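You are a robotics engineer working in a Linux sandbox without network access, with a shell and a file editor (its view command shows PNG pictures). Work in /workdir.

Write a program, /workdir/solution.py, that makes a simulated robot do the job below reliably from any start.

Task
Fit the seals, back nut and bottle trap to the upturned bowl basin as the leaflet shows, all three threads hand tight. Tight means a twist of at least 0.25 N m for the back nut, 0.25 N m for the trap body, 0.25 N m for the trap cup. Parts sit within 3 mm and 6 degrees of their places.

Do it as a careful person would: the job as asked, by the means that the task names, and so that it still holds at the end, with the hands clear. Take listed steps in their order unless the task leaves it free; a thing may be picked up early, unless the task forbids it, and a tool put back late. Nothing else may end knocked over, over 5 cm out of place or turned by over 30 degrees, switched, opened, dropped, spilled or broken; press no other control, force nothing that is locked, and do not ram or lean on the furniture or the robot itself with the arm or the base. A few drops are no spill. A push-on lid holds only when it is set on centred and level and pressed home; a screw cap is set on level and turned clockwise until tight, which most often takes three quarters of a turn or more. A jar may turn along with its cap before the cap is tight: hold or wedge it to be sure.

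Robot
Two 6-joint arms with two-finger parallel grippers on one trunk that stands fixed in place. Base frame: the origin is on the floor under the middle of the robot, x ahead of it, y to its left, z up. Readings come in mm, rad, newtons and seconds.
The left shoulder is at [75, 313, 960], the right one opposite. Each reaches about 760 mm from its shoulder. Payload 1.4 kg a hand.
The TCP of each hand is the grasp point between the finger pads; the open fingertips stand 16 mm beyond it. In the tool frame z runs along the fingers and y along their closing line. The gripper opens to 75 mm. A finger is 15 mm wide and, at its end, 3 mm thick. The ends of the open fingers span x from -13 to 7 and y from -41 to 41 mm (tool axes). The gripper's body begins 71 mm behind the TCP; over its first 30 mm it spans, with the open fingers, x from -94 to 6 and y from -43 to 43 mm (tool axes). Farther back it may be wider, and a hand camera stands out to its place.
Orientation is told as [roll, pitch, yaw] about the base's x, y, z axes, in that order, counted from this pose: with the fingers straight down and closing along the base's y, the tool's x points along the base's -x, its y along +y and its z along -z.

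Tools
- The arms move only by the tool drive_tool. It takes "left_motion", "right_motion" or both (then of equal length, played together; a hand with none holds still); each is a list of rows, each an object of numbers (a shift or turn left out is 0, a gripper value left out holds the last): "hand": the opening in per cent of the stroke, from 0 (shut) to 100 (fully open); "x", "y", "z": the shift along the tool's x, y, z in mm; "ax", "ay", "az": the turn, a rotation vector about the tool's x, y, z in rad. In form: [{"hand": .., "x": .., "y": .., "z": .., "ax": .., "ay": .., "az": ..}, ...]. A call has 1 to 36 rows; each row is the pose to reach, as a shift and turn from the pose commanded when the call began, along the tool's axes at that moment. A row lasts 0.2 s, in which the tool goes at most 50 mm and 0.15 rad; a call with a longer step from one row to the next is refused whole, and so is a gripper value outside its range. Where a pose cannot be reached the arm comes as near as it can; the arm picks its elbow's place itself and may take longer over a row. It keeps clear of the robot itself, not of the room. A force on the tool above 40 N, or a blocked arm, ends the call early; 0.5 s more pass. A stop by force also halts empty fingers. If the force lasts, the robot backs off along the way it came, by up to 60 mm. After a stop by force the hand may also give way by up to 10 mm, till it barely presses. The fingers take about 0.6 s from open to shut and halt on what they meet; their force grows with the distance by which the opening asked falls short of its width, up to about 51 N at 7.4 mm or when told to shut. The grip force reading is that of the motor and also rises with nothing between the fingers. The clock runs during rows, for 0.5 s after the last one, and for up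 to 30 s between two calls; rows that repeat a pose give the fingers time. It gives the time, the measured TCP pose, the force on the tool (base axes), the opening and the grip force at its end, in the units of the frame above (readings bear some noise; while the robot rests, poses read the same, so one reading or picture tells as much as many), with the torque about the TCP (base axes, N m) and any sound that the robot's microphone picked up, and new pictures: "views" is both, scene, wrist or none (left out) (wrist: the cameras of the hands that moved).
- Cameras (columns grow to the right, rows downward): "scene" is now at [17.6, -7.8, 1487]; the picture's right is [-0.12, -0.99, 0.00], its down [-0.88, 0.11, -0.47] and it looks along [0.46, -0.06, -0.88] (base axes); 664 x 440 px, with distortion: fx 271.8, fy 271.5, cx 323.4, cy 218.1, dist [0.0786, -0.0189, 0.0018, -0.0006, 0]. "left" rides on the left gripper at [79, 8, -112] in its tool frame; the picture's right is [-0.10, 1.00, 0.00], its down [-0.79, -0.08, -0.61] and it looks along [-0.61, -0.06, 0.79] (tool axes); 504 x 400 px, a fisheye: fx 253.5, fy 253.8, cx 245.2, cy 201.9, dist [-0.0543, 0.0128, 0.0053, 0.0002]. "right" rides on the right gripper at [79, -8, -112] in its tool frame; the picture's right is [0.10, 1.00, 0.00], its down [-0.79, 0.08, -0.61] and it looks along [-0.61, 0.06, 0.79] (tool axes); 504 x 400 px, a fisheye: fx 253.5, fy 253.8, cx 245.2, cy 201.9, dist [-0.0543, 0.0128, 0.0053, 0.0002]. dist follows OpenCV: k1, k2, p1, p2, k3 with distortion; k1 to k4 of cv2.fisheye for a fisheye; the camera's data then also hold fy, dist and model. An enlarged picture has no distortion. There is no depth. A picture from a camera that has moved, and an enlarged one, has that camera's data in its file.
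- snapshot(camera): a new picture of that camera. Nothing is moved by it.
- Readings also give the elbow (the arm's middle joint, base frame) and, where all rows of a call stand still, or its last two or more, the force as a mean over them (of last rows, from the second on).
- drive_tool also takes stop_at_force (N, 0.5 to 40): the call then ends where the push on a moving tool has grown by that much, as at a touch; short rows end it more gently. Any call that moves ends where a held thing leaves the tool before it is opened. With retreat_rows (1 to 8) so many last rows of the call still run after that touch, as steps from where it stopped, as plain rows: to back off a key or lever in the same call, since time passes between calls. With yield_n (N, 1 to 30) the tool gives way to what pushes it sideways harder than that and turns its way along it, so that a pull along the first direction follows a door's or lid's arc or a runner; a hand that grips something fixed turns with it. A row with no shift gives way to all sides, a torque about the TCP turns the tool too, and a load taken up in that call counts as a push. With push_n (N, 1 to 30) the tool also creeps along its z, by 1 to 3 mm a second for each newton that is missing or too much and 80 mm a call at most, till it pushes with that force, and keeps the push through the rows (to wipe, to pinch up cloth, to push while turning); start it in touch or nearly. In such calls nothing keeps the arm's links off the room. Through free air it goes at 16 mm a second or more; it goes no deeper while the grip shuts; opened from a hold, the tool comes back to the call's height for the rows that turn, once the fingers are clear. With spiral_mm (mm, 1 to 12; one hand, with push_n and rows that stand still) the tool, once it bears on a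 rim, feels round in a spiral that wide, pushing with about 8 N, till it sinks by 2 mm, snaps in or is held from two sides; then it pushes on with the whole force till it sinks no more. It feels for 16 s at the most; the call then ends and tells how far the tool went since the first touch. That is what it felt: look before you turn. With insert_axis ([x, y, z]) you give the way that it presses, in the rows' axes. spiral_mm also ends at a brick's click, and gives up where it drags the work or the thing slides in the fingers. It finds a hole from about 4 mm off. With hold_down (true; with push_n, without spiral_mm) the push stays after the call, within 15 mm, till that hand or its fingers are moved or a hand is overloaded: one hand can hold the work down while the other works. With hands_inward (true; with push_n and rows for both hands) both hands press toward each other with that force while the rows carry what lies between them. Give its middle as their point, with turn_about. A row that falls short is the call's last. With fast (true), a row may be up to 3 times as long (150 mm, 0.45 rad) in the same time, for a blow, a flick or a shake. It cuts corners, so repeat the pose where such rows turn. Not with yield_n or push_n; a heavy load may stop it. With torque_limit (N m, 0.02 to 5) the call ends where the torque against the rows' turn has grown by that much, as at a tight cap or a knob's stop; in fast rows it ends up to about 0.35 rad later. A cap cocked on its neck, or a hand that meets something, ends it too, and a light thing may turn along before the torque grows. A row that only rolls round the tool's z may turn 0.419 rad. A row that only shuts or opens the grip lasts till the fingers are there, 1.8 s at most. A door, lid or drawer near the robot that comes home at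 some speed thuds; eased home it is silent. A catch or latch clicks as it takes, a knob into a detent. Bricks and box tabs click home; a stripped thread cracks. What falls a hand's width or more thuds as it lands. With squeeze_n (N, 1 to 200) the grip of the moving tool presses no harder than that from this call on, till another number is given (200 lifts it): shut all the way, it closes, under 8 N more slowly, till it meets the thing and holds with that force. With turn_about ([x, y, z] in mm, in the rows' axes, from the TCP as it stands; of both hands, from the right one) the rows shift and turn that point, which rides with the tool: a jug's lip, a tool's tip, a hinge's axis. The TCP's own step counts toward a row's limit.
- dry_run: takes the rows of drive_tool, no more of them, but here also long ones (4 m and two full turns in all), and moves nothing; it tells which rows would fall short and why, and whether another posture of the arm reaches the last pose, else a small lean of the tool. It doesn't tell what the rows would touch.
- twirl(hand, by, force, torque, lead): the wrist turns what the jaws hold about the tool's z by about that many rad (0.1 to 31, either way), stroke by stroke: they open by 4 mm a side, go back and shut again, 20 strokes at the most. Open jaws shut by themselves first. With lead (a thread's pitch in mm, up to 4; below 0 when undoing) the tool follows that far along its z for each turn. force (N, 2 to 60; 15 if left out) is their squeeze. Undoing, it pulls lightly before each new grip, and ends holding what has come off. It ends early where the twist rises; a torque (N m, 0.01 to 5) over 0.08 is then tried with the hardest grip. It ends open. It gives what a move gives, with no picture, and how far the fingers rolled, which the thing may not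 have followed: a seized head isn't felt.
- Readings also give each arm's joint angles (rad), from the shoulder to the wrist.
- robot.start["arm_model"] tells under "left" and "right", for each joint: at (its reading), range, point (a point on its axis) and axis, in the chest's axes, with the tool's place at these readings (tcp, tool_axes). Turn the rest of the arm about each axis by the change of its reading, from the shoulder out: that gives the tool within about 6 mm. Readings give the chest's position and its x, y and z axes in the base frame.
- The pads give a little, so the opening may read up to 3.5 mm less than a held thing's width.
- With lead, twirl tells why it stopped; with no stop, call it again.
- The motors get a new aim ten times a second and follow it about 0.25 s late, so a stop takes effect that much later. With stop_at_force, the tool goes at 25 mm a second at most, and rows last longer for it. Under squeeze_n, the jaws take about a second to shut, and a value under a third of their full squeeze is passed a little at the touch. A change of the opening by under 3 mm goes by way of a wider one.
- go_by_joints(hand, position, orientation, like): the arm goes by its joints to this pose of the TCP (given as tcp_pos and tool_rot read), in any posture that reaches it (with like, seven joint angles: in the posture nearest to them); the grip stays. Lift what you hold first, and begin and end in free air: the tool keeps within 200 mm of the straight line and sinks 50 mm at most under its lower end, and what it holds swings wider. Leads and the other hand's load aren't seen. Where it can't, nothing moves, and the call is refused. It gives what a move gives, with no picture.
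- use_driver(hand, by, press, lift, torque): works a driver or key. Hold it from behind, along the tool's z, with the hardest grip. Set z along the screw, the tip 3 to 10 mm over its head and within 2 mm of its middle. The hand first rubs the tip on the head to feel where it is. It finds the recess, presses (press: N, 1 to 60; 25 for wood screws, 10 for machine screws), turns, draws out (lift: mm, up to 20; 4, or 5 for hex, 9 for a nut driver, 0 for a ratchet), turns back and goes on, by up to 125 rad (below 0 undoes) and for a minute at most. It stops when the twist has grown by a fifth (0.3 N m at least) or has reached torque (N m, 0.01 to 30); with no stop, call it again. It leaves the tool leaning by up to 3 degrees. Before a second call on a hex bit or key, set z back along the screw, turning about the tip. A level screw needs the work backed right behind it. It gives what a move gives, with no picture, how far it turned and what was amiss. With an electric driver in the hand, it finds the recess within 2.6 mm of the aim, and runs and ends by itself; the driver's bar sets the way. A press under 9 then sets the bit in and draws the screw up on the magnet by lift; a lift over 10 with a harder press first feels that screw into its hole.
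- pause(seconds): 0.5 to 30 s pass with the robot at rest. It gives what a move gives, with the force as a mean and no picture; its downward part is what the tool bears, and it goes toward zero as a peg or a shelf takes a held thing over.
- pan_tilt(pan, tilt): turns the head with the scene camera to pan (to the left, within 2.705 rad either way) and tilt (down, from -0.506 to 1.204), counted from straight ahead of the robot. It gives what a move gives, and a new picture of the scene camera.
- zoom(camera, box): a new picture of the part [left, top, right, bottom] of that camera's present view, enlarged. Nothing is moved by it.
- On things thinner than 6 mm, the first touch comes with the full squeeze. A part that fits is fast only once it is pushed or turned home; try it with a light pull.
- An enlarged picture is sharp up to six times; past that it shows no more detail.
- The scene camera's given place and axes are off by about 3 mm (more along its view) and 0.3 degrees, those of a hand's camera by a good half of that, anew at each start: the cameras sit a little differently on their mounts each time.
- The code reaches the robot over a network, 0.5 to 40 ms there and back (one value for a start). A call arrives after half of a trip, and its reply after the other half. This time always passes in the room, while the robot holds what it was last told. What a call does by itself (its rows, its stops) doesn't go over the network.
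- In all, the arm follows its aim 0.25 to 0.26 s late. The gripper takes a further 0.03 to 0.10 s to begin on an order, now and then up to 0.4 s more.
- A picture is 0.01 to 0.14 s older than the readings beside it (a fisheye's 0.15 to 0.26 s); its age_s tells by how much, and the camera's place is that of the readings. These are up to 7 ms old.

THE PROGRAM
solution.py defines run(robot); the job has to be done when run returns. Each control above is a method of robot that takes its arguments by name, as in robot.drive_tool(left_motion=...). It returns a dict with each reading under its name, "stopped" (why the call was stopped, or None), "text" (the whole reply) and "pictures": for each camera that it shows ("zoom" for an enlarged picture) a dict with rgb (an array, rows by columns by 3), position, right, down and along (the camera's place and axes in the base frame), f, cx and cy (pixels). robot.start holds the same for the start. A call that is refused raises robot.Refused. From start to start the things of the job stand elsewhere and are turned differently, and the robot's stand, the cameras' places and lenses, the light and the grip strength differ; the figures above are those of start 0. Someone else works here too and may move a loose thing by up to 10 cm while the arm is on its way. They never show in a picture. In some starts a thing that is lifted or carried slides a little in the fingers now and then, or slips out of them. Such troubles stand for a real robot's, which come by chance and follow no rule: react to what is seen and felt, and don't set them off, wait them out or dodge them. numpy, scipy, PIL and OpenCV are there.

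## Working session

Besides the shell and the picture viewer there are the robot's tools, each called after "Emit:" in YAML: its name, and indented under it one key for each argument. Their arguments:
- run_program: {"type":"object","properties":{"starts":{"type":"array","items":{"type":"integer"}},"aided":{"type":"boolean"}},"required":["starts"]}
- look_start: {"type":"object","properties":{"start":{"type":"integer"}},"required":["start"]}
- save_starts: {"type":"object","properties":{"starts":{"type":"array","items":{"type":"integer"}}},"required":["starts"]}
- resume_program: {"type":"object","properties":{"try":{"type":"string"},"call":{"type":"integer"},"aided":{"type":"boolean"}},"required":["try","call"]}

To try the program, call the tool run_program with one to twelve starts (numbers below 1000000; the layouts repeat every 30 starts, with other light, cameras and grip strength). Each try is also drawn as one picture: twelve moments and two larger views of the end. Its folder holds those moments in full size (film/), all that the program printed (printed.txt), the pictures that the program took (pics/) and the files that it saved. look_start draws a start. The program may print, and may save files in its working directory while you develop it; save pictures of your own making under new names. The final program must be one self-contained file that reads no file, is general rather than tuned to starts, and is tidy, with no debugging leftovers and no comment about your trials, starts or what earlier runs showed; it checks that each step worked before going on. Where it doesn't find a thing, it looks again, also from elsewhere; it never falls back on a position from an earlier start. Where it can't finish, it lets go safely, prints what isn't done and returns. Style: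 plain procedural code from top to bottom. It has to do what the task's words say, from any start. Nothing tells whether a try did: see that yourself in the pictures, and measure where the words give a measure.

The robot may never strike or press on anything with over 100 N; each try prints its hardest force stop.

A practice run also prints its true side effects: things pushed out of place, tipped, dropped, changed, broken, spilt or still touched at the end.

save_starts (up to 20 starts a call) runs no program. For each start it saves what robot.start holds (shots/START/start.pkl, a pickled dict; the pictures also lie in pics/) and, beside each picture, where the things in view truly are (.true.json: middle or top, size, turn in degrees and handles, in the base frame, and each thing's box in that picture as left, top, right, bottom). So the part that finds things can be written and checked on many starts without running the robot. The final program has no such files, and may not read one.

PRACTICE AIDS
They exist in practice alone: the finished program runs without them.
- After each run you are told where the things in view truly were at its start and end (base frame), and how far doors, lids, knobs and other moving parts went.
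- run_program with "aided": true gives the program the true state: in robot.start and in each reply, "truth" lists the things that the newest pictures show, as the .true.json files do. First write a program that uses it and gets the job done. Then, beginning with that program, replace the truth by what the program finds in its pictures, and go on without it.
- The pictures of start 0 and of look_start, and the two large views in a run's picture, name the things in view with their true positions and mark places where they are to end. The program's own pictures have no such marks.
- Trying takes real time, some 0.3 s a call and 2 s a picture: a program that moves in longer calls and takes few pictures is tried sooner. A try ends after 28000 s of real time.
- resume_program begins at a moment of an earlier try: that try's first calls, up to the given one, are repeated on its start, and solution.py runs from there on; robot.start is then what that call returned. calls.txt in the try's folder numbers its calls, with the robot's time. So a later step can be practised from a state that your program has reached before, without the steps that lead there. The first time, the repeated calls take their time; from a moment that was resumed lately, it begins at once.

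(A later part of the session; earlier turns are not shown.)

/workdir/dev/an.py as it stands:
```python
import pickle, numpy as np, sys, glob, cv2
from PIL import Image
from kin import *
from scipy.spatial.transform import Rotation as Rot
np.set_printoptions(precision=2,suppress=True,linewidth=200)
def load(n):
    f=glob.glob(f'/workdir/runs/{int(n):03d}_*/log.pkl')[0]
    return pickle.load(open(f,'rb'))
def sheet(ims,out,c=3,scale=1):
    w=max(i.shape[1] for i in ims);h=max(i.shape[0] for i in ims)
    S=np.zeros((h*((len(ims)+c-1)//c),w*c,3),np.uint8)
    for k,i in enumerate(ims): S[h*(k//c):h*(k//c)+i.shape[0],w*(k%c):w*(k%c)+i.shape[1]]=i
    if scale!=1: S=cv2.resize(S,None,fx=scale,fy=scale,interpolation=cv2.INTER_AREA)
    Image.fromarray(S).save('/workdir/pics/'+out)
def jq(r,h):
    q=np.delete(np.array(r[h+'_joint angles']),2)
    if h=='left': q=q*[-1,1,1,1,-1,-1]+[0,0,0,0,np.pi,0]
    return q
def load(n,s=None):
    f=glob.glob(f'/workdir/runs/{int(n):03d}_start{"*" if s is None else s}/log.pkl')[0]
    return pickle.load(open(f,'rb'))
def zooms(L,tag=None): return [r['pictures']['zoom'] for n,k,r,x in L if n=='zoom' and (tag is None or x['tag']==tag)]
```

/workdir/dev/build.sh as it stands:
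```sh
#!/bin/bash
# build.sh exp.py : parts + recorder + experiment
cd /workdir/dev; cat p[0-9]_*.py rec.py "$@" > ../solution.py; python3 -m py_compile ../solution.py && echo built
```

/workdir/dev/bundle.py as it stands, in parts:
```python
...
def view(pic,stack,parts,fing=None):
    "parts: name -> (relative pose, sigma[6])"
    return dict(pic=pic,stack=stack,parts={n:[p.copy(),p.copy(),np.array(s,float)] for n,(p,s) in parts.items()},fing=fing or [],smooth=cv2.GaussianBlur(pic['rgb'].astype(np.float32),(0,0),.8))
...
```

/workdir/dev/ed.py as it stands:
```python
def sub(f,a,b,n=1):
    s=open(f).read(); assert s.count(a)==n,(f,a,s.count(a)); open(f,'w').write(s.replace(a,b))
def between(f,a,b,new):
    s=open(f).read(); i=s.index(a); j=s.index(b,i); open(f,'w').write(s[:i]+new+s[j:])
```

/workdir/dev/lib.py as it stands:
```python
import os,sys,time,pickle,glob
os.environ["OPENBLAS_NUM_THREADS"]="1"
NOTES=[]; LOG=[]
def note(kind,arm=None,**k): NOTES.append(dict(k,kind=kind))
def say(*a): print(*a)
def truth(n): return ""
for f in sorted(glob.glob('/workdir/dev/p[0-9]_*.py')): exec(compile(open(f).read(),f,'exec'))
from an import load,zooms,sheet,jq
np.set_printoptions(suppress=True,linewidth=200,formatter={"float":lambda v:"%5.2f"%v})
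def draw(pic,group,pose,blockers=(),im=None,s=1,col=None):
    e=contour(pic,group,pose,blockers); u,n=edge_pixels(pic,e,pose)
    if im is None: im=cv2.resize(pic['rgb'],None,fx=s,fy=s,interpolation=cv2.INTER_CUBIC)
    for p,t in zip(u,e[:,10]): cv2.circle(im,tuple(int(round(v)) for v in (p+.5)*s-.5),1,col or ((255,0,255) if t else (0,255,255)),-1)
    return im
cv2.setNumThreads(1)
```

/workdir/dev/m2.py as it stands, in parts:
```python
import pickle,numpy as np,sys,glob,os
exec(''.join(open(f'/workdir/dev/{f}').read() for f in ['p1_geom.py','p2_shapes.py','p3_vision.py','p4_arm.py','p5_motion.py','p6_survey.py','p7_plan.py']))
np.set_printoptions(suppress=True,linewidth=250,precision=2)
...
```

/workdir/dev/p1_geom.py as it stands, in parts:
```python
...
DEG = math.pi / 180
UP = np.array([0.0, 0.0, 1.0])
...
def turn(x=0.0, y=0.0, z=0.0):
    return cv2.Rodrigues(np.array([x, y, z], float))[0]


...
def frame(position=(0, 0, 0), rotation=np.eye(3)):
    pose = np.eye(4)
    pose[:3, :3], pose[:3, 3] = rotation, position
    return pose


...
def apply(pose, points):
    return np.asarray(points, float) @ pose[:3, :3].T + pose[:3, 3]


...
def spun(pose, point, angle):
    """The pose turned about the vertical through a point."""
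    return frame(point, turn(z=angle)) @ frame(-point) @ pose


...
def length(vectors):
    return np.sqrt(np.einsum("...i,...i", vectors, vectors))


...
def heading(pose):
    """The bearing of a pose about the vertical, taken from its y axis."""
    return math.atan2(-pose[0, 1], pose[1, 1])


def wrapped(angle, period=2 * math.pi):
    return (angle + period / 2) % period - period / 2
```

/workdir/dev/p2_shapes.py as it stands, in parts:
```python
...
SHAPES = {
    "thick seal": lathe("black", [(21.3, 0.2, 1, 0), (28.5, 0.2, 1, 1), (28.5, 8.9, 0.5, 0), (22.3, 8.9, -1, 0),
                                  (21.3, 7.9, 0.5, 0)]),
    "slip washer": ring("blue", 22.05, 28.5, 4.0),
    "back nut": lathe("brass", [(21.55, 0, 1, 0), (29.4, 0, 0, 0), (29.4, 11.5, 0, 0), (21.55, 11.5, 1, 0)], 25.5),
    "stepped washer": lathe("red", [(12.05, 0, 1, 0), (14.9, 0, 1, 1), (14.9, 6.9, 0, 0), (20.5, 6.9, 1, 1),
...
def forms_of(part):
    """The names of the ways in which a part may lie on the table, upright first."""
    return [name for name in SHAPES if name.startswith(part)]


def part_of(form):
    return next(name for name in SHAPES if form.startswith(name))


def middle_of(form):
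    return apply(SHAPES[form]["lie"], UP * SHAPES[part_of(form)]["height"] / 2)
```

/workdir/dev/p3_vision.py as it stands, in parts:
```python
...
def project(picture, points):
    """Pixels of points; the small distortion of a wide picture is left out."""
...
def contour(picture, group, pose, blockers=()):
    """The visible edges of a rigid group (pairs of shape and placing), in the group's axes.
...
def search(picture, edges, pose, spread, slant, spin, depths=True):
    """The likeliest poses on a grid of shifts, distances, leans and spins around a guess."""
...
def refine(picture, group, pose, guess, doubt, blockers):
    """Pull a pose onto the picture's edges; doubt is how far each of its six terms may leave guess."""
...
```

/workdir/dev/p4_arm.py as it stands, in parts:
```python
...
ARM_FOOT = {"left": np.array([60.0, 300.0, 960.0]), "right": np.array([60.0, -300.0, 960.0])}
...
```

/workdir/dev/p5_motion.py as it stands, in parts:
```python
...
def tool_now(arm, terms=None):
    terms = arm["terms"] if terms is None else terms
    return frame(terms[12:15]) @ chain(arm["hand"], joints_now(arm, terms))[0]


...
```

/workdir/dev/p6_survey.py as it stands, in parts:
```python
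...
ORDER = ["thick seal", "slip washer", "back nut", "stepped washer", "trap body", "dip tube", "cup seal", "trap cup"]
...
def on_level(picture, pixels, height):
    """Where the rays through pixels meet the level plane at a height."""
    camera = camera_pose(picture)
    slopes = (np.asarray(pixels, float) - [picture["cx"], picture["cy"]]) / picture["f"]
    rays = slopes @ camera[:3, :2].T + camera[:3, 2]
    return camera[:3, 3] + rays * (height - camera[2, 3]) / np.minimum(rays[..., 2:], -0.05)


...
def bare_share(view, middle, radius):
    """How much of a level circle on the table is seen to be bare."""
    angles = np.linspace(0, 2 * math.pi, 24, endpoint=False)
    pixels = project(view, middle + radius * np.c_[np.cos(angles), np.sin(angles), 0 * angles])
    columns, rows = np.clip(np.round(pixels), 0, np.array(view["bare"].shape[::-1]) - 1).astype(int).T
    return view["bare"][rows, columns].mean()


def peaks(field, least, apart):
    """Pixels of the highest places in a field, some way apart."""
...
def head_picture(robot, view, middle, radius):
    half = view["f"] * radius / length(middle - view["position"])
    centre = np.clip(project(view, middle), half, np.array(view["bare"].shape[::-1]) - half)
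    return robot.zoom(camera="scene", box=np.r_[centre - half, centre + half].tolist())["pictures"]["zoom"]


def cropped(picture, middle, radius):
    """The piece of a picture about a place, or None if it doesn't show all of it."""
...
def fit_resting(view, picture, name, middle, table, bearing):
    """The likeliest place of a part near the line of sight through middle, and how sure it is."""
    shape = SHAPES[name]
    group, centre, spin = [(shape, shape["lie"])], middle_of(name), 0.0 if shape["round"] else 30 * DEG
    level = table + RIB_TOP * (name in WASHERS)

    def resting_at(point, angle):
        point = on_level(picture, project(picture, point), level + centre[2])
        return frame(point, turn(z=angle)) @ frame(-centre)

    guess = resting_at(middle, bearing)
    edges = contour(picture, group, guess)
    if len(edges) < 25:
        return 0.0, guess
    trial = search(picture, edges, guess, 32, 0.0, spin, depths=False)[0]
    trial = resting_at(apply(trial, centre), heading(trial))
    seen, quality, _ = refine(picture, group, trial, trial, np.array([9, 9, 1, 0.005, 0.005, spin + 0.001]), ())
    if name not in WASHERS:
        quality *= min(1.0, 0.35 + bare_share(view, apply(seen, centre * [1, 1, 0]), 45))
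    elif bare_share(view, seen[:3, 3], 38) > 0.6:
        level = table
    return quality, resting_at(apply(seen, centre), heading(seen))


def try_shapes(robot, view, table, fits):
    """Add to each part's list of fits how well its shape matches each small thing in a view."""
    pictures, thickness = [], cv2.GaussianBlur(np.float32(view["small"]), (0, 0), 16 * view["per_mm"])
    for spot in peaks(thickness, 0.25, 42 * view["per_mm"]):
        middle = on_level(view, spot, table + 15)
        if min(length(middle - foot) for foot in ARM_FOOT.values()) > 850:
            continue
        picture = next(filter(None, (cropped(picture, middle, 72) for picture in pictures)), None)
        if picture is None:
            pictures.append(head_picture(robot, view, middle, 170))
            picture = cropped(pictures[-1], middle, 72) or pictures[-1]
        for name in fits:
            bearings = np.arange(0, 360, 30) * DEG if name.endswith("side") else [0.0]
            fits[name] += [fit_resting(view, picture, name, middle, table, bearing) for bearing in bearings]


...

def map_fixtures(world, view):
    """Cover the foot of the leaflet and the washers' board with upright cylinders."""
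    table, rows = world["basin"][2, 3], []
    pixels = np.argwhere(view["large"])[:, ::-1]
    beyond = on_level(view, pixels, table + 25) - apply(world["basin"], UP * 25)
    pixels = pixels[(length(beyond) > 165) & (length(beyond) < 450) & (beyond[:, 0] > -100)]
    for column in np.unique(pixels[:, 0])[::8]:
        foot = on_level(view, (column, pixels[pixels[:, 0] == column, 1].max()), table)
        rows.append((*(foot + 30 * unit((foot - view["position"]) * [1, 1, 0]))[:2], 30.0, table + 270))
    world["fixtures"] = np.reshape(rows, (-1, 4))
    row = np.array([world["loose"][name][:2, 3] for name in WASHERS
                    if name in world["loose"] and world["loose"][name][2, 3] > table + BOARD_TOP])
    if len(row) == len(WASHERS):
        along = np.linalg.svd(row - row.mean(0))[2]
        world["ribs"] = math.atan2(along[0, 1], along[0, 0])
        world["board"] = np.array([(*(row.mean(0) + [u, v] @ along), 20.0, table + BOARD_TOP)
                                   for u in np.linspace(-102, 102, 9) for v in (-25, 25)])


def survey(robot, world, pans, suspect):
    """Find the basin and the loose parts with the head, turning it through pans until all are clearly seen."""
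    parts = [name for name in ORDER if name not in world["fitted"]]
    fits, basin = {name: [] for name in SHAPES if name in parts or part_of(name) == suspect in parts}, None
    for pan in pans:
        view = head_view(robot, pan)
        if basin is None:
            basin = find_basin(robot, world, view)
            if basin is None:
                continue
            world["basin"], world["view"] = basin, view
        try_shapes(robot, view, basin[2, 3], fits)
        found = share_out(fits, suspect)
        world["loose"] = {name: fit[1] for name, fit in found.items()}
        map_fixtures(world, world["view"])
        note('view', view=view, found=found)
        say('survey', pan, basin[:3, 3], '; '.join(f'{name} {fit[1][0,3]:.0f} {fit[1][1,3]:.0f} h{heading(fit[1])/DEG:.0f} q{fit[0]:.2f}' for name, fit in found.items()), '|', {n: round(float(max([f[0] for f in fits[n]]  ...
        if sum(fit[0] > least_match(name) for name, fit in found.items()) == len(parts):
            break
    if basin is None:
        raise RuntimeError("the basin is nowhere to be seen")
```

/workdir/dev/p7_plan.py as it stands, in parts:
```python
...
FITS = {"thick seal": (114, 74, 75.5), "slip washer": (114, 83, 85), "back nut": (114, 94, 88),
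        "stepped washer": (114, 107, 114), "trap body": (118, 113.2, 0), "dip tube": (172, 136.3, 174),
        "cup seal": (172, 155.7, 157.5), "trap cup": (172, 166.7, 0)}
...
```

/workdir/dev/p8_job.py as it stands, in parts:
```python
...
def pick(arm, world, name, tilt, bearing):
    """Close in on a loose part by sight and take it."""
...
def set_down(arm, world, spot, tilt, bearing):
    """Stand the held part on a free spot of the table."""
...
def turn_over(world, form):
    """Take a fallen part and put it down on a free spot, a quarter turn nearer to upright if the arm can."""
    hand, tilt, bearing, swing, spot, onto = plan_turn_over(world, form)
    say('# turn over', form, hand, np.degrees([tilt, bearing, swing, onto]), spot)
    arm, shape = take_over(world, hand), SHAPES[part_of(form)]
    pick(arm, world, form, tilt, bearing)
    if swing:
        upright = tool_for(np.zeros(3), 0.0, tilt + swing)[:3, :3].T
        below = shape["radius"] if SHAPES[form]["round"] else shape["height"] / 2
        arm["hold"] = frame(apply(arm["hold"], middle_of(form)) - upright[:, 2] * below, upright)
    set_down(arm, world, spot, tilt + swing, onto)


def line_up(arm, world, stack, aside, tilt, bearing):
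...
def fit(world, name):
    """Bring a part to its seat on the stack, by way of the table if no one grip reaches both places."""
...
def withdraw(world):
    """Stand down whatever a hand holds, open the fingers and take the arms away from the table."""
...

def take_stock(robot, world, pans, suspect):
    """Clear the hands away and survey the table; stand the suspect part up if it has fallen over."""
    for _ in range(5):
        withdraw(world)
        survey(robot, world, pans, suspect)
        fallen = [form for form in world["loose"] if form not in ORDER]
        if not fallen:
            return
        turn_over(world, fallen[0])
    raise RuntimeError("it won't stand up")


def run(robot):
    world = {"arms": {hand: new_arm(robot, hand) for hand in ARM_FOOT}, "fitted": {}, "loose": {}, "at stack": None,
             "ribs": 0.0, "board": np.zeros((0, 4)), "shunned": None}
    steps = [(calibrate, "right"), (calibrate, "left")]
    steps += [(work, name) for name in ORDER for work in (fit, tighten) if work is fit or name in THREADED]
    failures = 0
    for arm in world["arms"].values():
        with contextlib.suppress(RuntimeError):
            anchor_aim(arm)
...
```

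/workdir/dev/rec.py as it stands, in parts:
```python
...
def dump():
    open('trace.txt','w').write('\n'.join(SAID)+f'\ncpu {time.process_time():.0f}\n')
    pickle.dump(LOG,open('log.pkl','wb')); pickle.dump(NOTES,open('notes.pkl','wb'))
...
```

View /workdir/pics/a.png

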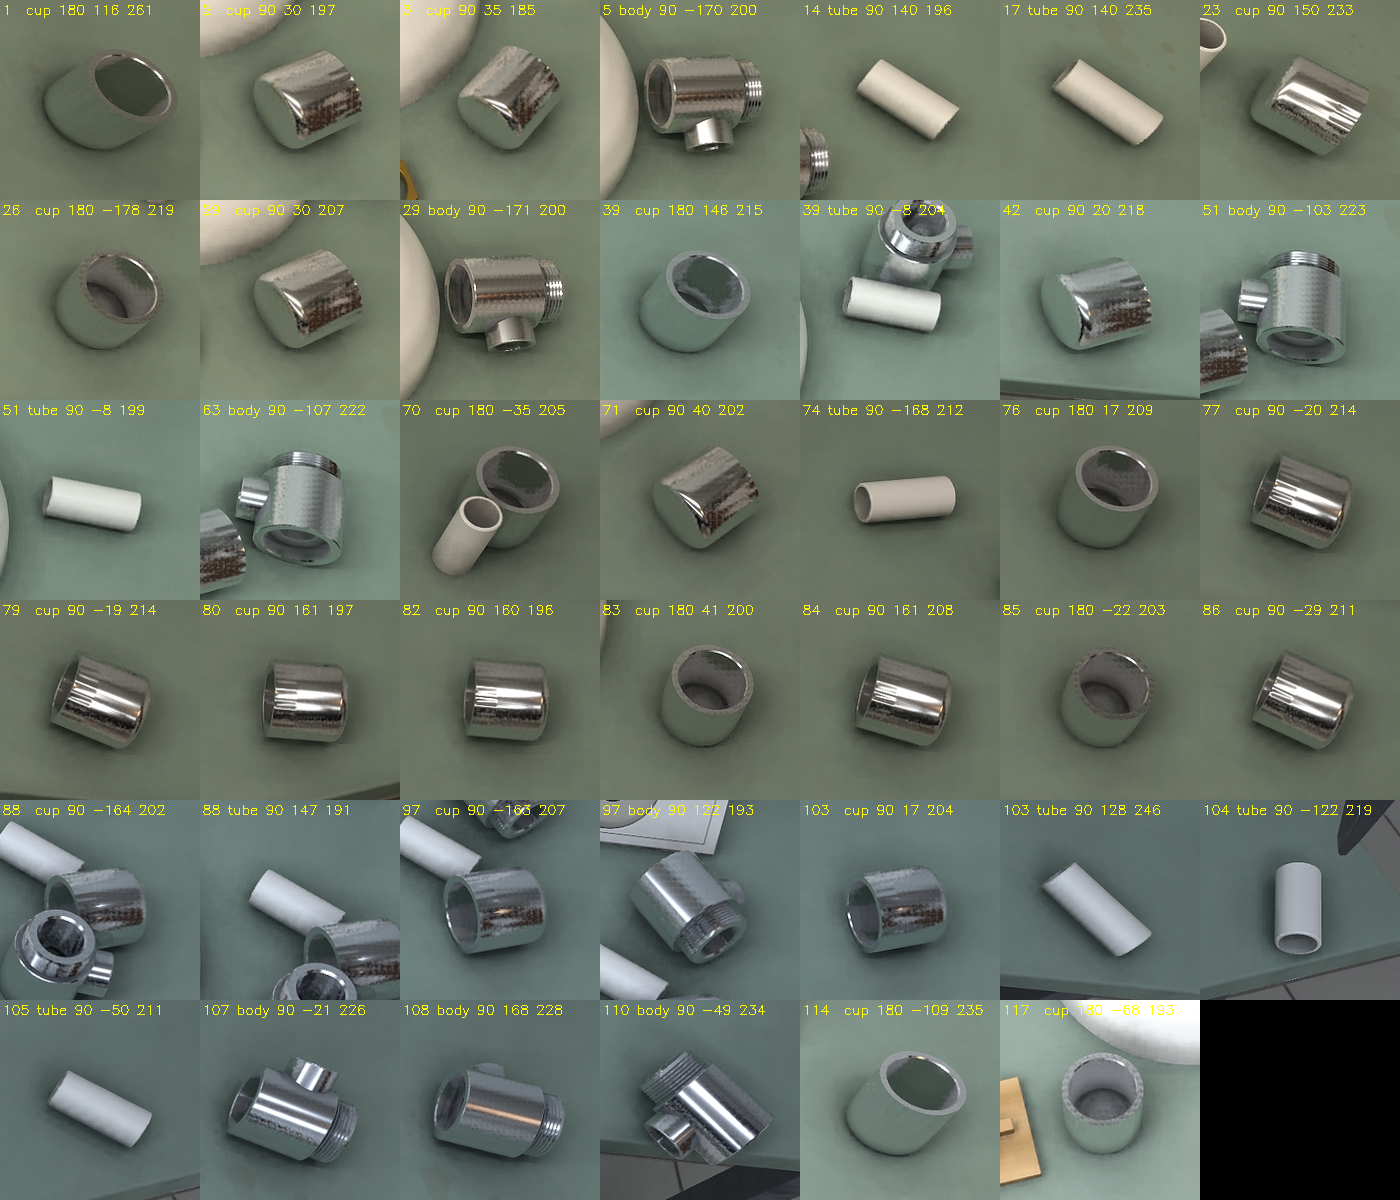

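```bash
cd /workdir/dev; cat > h3.py <<'E'
from lib import *
V=pickle.load(open('/tmp/views.pkl','rb'))
class Fake:
    def __init__(s,v): s.v=v
    def pan_tilt(s,**k): return s.v['reply']
    def zoom(s,camera,box): return {'pictures':{'zoom':min(s.v['zooms'],key=lambda z:abs(np.array(z[0])-box).sum())[1]}}
def raw(picture,name,middle,table,bearing):
    shape = SHAPES[name]
    group, centre, spin = [(shape, shape["lie"])], middle_of(name), 0.0 if shape["round"] else 30 * DEG
    def resting_at(point, angle):
        point = on_level(picture, project(picture, point), table + centre[2])
        return frame(point, turn(z=angle)) @ frame(-centre)
    guess = resting_at(middle, bearing)
    edges = contour(picture, group, guess)
    trial = search(picture, edges, guess, 32, 0.0, spin, depths=False)[0]
    trial = resting_at(apply(trial, centre), heading(trial))
    seen, quality, _ = refine(picture, group, trial, trial, np.array([9, 9, 1, 0.005, 0.005, spin + 0.001]), ())
    e=contour(picture,group,seen)
    return quality,seen,e[:,9].sum()
if __name__=='__main__':
    seen=set(); out=[]; k=0
    for j,v in enumerate(V):
        for n in ('trap cup','trap body'):
            t=v['truth'].get(n)
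            if not t: continue
            key=(n,tuple(t['centre']))
            if key in seen: continue
            c=np.array(t['centre'])+[4,0,0]
            p=next(filter(None,(cropped(z,c,72) for b,z in v['zooms'])),None)
            if p is None: continue
            seen.add(key); k+=1
            if k%2!=int(sys.argv[1]): continue
            R=[(f,)+raw(p,f,c,722.5,b) for f in forms_of(n) for b in (np.arange(0,360,30)*DEG if f.endswith('side') else [0.])]
            out.append((j,n,t,p,R))
            s=sorted([r for r in R if r[0].endswith('side')],key=lambda r:-r[1]); o=[r for r in s if abs(wrapped(heading(r[2])-heading(s[0][2])))>2.4][:1]
            print(j,n,t['tilt'],t['yaw'],'|',' '.join(f"{r[0][len(n):][-4:] or 'up'} q{r[1]:.2f} n{r[3]:.0f}"+(f" h{heading(r[2])/DEG:.0f}" if r[0].endswith('side') else '')+' |' for r in [r for r in R if not r[0].endswith('side')]+s[:1]+o),flush=True)
    pickle.dump(out,open(f'/tmp/raw{sys.argv[1]}.pkl','wb'))
E
(python3 h3.py 0 > /tmp/o0 & python3 h3.py 1 > /tmp/o1; wait); sort -k2,4 /tmp/o0 /tmp/o1
```

```text
0 trap body 0 115.0 | up q0.83 n353 | down q0.50 n202 | side q0.54 n296 h123 | side q0.40 n177 h-46 |
100 trap body 0 70.0 | up q0.82 n355 | down q0.52 n197 | side q0.46 n210 h-150 | side q0.42 n307 h2 |
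113 trap body 0 88.0 | up q0.79 n354 | down q0.48 n203 | side q0.48 n205 h-148 | side q0.41 n338 h31 |
114 trap body 0 117.0 | up q0.41 n354 | down q0.42 n202 | side q0.44 n205 h-15 | side q0.38 n177 h165 |
38 trap body 0 -173.0 | up q0.83 n354 | down q0.49 n202 | side q0.51 n204 h-120 | side q0.40 n332 h58 |
69 trap body 0 -105.0 | up q0.82 n354 | down q0.62 n199 | side q0.50 n206 h-150 | side q0.41 n326 h53 |
73 trap body 0 13.0 | up q0.82 n354 | down q0.52 n203 | side q0.57 n264 h135 | side q0.41 n218 h-46 |
87 trap body 0 171.0 | up q0.80 n354 | down q0.50 n197 | side q0.52 n264 h-22 | side q0.46 n218 h157 |
107 trap body 90 -21.0 | up q0.37 n353 | down q0.42 n203 | side q0.69 n214 h159 | side q0.41 n309 h-15 |
108 trap body 90 168.0 | up q0.40 n353 | down q0.34 n204 | side q0.71 n212 h168 | side q0.42 n317 h-1 |
110 trap body 90 -49.0 | up q0.40 n355 | down q0.47 n199 | side q0.63 n240 h118 | side q0.58 n268 h-51 |
29 trap body 90 -171.0 | up q0.38 n355 | down q0.42 n201 | side q0.54 n212 h-170 | side q0.45 n314 h15 |
5 trap body 90 -170.0 | up q0.41 n355 | down q0.43 n201 | side q0.61 n212 h-171 | side q0.46 n314 h16 |
51 trap body 90 -103.0 | up q0.39 n348 | down q0.45 n199 | side q0.74 n211 h-103 | side q0.44 n322 h61 |
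63 trap body 90 -107.0 | up q0.45 n354 | down q0.42 n198 | side q0.78 n208 h-107 | side q0.48 n322 h59 |
97 trap body 90 122.0 | up q0.37 n353 | down q0.43 n202 | side q0.71 n312 h122 | side q0.60 n213 h-58 |
0 trap cup 0 -117.0 | up q0.67 n128 | down q0.50 n169 | side q0.56 n127 h52 | side q0.53 n171 h-128 |
113 trap cup 0 104.0 | up q0.68 n127 | down q0.50 n170 | side q0.57 n170 h-128 | side q0.56 n129 h52 |
38 trap cup 0 127.0 | up q0.64 n128 | down q0.55 n168 | side q0.49 n129 h136 | side q0.46 n126 h-29 |
4 trap cup 0 94.0 | up q0.58 n126 | down q0.52 n168 | side q0.49 n128 h126 | side q0.44 n172 h-52 |
66 trap cup 0 -36.0 | up q0.70 n125 | down q0.46 n165 | side q0.50 n125 h-27 | side q0.50 n170 h156 |
69 trap cup 0 -66.0 | up q0.61 n129 | down q0.50 n168 | side q0.54 n170 h-109 | side q0.51 n129 h71 |
72 trap cup 0 -115.0 | up q0.65 n125 | down q0.49 n166 | side q0.52 n130 h134 | side q0.46 n170 h-45 |
87 trap cup 0 143.0 | up q0.62 n126 | down q0.47 n169 | side q0.54 n128 h49 | side q0.50 n171 h-133 |
1 trap cup 180 116.0 | up q0.62 n128 | down q0.76 n170 | side q0.49 n169 h-143 | side q0.49 n128 h37 |
114 trap cup 180 -109.0 | up q0.62 n129 | down q0.74 n172 | side q0.61 n128 h47 | side q0.53 n170 h-134 |
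117 trap cup 180 -68.0 | up q0.70 n125 | down q0.74 n165 | side q0.53 n169 h-92 | side q0.51 n129 h85 |
26 trap cup 180 -178.0 | up q0.65 n128 | down q0.78 n167 | side q0.53 n130 h46 | side q0.51 n171 h-137 |
39 trap cup 180 146.0 | up q0.65 n127 | down q0.78 n168 | side q0.72 n129 h48 | side q0.60 n170 h-134 |
70 trap cup 180 -35.0 | up q0.60 n126 | down q0.73 n170 | side q0.62 n129 h56 | side q0.56 n169 h-126 |
76 trap cup 180 17.0 | up q0.61 n127 | down q0.75 n169 | side q0.67 n129 h58 | side q0.54 n171 h-121 |
83 trap cup 180 41.0 | up q0.69 n126 | down q0.73 n167 | side q0.55 n128 h59 | side q0.54 n172 h-112 |
85 trap cup 180 -22.0 | up q0.61 n125 | down q0.73 n167 | side q0.55 n130 h61 | side q0.51 n173 h-138 |
103 trap cup 90 17.0 | up q0.44 n126 | down q0.41 n168 | side q0.59 n171 h-163 | side q0.50 n129 h24 |
2 trap cup 90 30.0 | up q0.41 n125 | down q0.41 n167 | side q0.57 n128 h30 | side q0.50 n170 h-150 |
23 trap cup 90 150.0 | up q0.30 n127 | down q0.33 n170 | side q0.71 n129 h-31 | side q0.60 n171 h149 |
29 trap cup 90 30.0 | up q0.44 n125 | down q0.44 n167 | side q0.63 n128 h31 | side q0.59 n170 h-150 |
3 trap cup 90 35.0 | up q0.41 n126 | down q0.44 n167 | side q0.62 n129 h32 | side q0.55 n171 h-145 |
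42 trap cup 90 20.0 | up q0.42 n127 | down q0.44 n168 | side q0.62 n129 h21 | side q0.53 n171 h-160 |
71 trap cup 90 40.0 | up q0.44 n126 | down q0.47 n166 | side q0.61 n127 h37 | side q0.59 n170 h-135 |
77 trap cup 90 -20.0 | up q0.50 n126 | down q0.47 n166 | side q0.60 n127 h-20 | side q0.50 n169 h159 |
79 trap cup 90 -19.0 | up q0.48 n127 | down q0.48 n167 | side q0.62 n127 h-18 | side q0.50 n171 h158 |
80 trap cup 90 161.0 | up q0.49 n126 | down q0.44 n167 | side q0.69 n127 h-19 | side q0.62 n169 h161 |
82 trap cup 90 160.0 | up q0.49 n126 | down q0.39 n167 | side q0.76 n127 h-20 | side q0.61 n171 h159 |
84 trap cup 90 161.0 | up q0.48 n127 | down q0.43 n168 | side q0.68 n128 h-20 | side q0.59 n170 h159 |
86 trap cup 90 -29.0 | up q0.47 n128 | down q0.49 n168 | side q0.64 n125 h-30 | side q0.63 n169 h150 |
88 trap cup 90 -164.0 | up q0.53 n127 | down q0.41 n169 | side q0.60 n129 h12 | side q0.60 n171 h-160 |
97 trap cup 90 -163.0 | up q0.52 n126 | down q0.42 n168 | side q0.61 n170 h-163 | side q0.56 n128 h18 |
```

```bash
cd /workdir/dev; mkdir -p bak22; cp p*_*.py bak22/; cat > /tmp/ed1.py <<'E'
import sys; sys.path.insert(0,'/workdir/dev')
from ed import *
f='p6_survey.py'
sub(f,'''        quality *= min(1.0, 0.35 + bare_share(view, apply(seen, centre * [1, 1, 0]), 45))''',
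'''        quality *= min(1.0, 0.35 + bare_share(view, apply(seen, centre * [1, 1, 0]), 45 if shape["round"] else 62))''')
between(f,'def try_shapes','def map_fixtures','''def try_shapes(robot, world, view, fits):
    """Add to each part's list of fits how well its shape matches each small thing in a view."""
    pictures, thickness = [], cv2.GaussianBlur(np.float32(view["small"]), (0, 0), 16 * view["per_mm"])
    table = world["basin"][2, 3]
    for spot in peaks(thickness, 0.25, 42 * view["per_mm"]):
        middle = on_level(view, spot, table + 15)
        if min(length(middle - foot) for foot in ARM_FOOT.values()) > 850:
            continue
        picture = next(filter(None, (cropped(picture, middle, 72) for picture in pictures)), None)
        if picture is None:
            pictures.append(head_picture(robot, view, middle, 170))
            picture = cropped(pictures[-1], middle, 72) or pictures[-1]
        on_board = (length(world["board"][:, :2] - middle[:2]) < 32).any()
        for name in fits:
            if name in ORDER or not on_board:
                bearings = np.arange(0, 360, 30) * DEG if name.endswith("side") else [0.0]
                fits[name] += [fit_resting(view, picture, name, middle, table, bearing) for bearing in bearings]


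def share_out(fits, suspect):
    """The best fit for each part, with no two parts in one place; the suspect may have fallen over."""
    shares = []
    for form, way in itertools.product(forms_of(suspect) or [None], (1, -1)):
        taken = {}
        for name in [name for name in fits if name == form or part_of(name) != suspect][::way]:
            free = [(quality, pose) for quality, pose in fits[name] if quality > (0.4 if name in ORDER else 0.5) and all(
                length((apply(pose, middle_of(name)) - apply(place, middle_of(other)))[:2]) > 36
                for other, (_, place) in taken.items())]
            if free:
                taken[name] = max(free, key=lambda fit: fit[0])
        shares.append(taken)
    return max(shares, key=lambda taken: sum(quality - 0.38 for quality, _ in taken.values()))


''')
sub(f,'try_shapes(robot, view, basin[2, 3], fits)','try_shapes(robot, world, view, fits)')
f='p8_job.py'
sub(f,'''    """Take a fallen part and put it down on a free spot, a quarter turn nearer to upright if the arm can."""''',
'''    """Put a fallen part on a free spot, a quarter turn nearer to upright if the arm can; gives where its top points."""''')
sub(f,'''    pick(arm, world, form, tilt, bearing)
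    if swing:''','''    pick(arm, world, form, tilt, bearing)
    top = (arm["hold"] @ SHAPES[form]["lie"])[:3, 2]
    if swing:''')
sub(f,'''    set_down(arm, world, spot, tilt + swing, onto)
''','''    set_down(arm, world, spot, tilt + swing, onto)
    return tool_now(arm)[:3, :3] @ top
''')
between(f,'def take_stock','def run(','''def take_stock(robot, world, pans, suspect):
    """Clear the hands away and survey the table; stand the suspect part up if it has fallen over.

    A lying part looks much alike from both ends, so the way that it was laid down counts for more than its looks.
    """
    top = UP
    for _ in range(6):
        withdraw(world)
        survey(robot, world, pans, "nothing" if world["at stack"] == suspect else suspect)
        form = next((form for form in world["loose"] if form not in ORDER), None)
        if form is None:
            return
        place = world["loose"][form]
        if place[:3, 1] @ top < -0.5:
            world["loose"][form] = spun(place, apply(place, middle_of(form)), math.pi)
        top = turn_over(world, form)
    raise RuntimeError("it won't stand up")


''')
E
cat ed.py; python3 /tmp/ed1.py; grep -n "def run" -A3 p8_job.py; grep -c "def map_fixtures" p6_survey.py
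cat > h4.py <<'E'
from h3 import *
import lib
def say(*a): pass
lib.say=say
k=0; seen={}
boards={}
for j,v in enumerate(V):
    T=v['truth']
    if v['run'] not in boards:
        w={'fitted':{},'board':np.zeros((0,4))}; survey(Fake(v),w,[0],'right'); boards[v['run']]=w['board']
    for n in ('trap cup','trap body','dip tube'):
        t=T.get(n)
        if not t: continue
        key=(n,tuple(t['centre'])); seen[key]=seen.get(key,0)+1
        fallen=t['tilt']==90 or (t['tilt']==180 and n!='dip tube')
        if seen[key] not in ((1,2) if fallen else (1,)): continue
        k+=1
        if k%2!=int(sys.argv[1]): continue
        w={'fitted':{m:frame(UP*FITS[m][1]) for m in ORDER if m not in T},'board':boards[v['run']]}
        w['fitted']={}
        try: survey(Fake(v),w,[0],n)
        except RuntimeError as e: print(j,n,e); continue
        F=NOTES[-1]['found']; f=next((f for f in F if part_of(f)==n),None)
        if f is None: print(j,n,t['tilt'],'NONE',flush=True); continue
        d=length(apply(F[f][1],middle_of(f))[:2]-t['centre'][:2]); want={0:n,90:n+' on its side',180:n+' upside down' if n!='dip tube' else n}[t['tilt']]
        print(j,n,t['tilt'],f[len(n):],f"q{F[f][0]:.2f} d{d:.0f}",'ok' if d<20 and f==want else 'BAD',flush=True)
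        NOTES.clear()
E
nohup python3 h4.py 0 > /tmp/o0 2>&1 &
cd /workdir/dev; nohup python3 h4.py 1 > /tmp/o1 2>&1 &
cd /workdir/dev; sleep 45; cat /tmp/o0 /tmp/o1; ./build.sh
```

```text
def sub(f,a,b,n=1):
    s=open(f).read(); assert s.count(a)==n,(f,a,s.count(a)); open(f,'w').write(s.replace(a,b))
def between(f,a,b,new):
    s=open(f).read(); i=s.index(a); j=s.index(b,i); open(f,'w').write(s[:i]+new+s[j:])
542:def run(robot):
543-    world = {"arms": {hand: new_arm(robot, hand) for hand in ARM_FOOT}, "fitted": {}, "loose": {}, "at stack": None,
544-             "ribs": 0.0, "board": np.zeros((0, 4)), "shunned": None}
545-    steps = [(calibrate, "right"), (calibrate, "left")]
1
built
```

```bash
cd /workdir/runs; for r in 019 028 032; do echo $r $(ls -d ${r}_* | sed 's/.*start//' | awk '{print $1%30}' | sort -n | tr '\n' ' '); done; sleep 120; cat /tmp/o0 /tmp/o1
```

```text
019 1 5 8 10 13 14 19 21 24 26 27 29
028 3 4 6 7 9 10 11 12 15 16 25 29
032 4 5 8 10 13 16 17 18 20 22 28 29
0 trap body 0  q0.83 d11 ok
1 trap cup 180  upside down q0.75 d7 ok
3 trap cup 90  on its side q0.60 d7 ok
0 trap cup 0  q0.65 d8 ok
0 dip tube 0  q0.82 d9 ok
2 trap cup 90  on its side q0.56 d8 ok
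4 trap cup 0  q0.57 d8 ok
```

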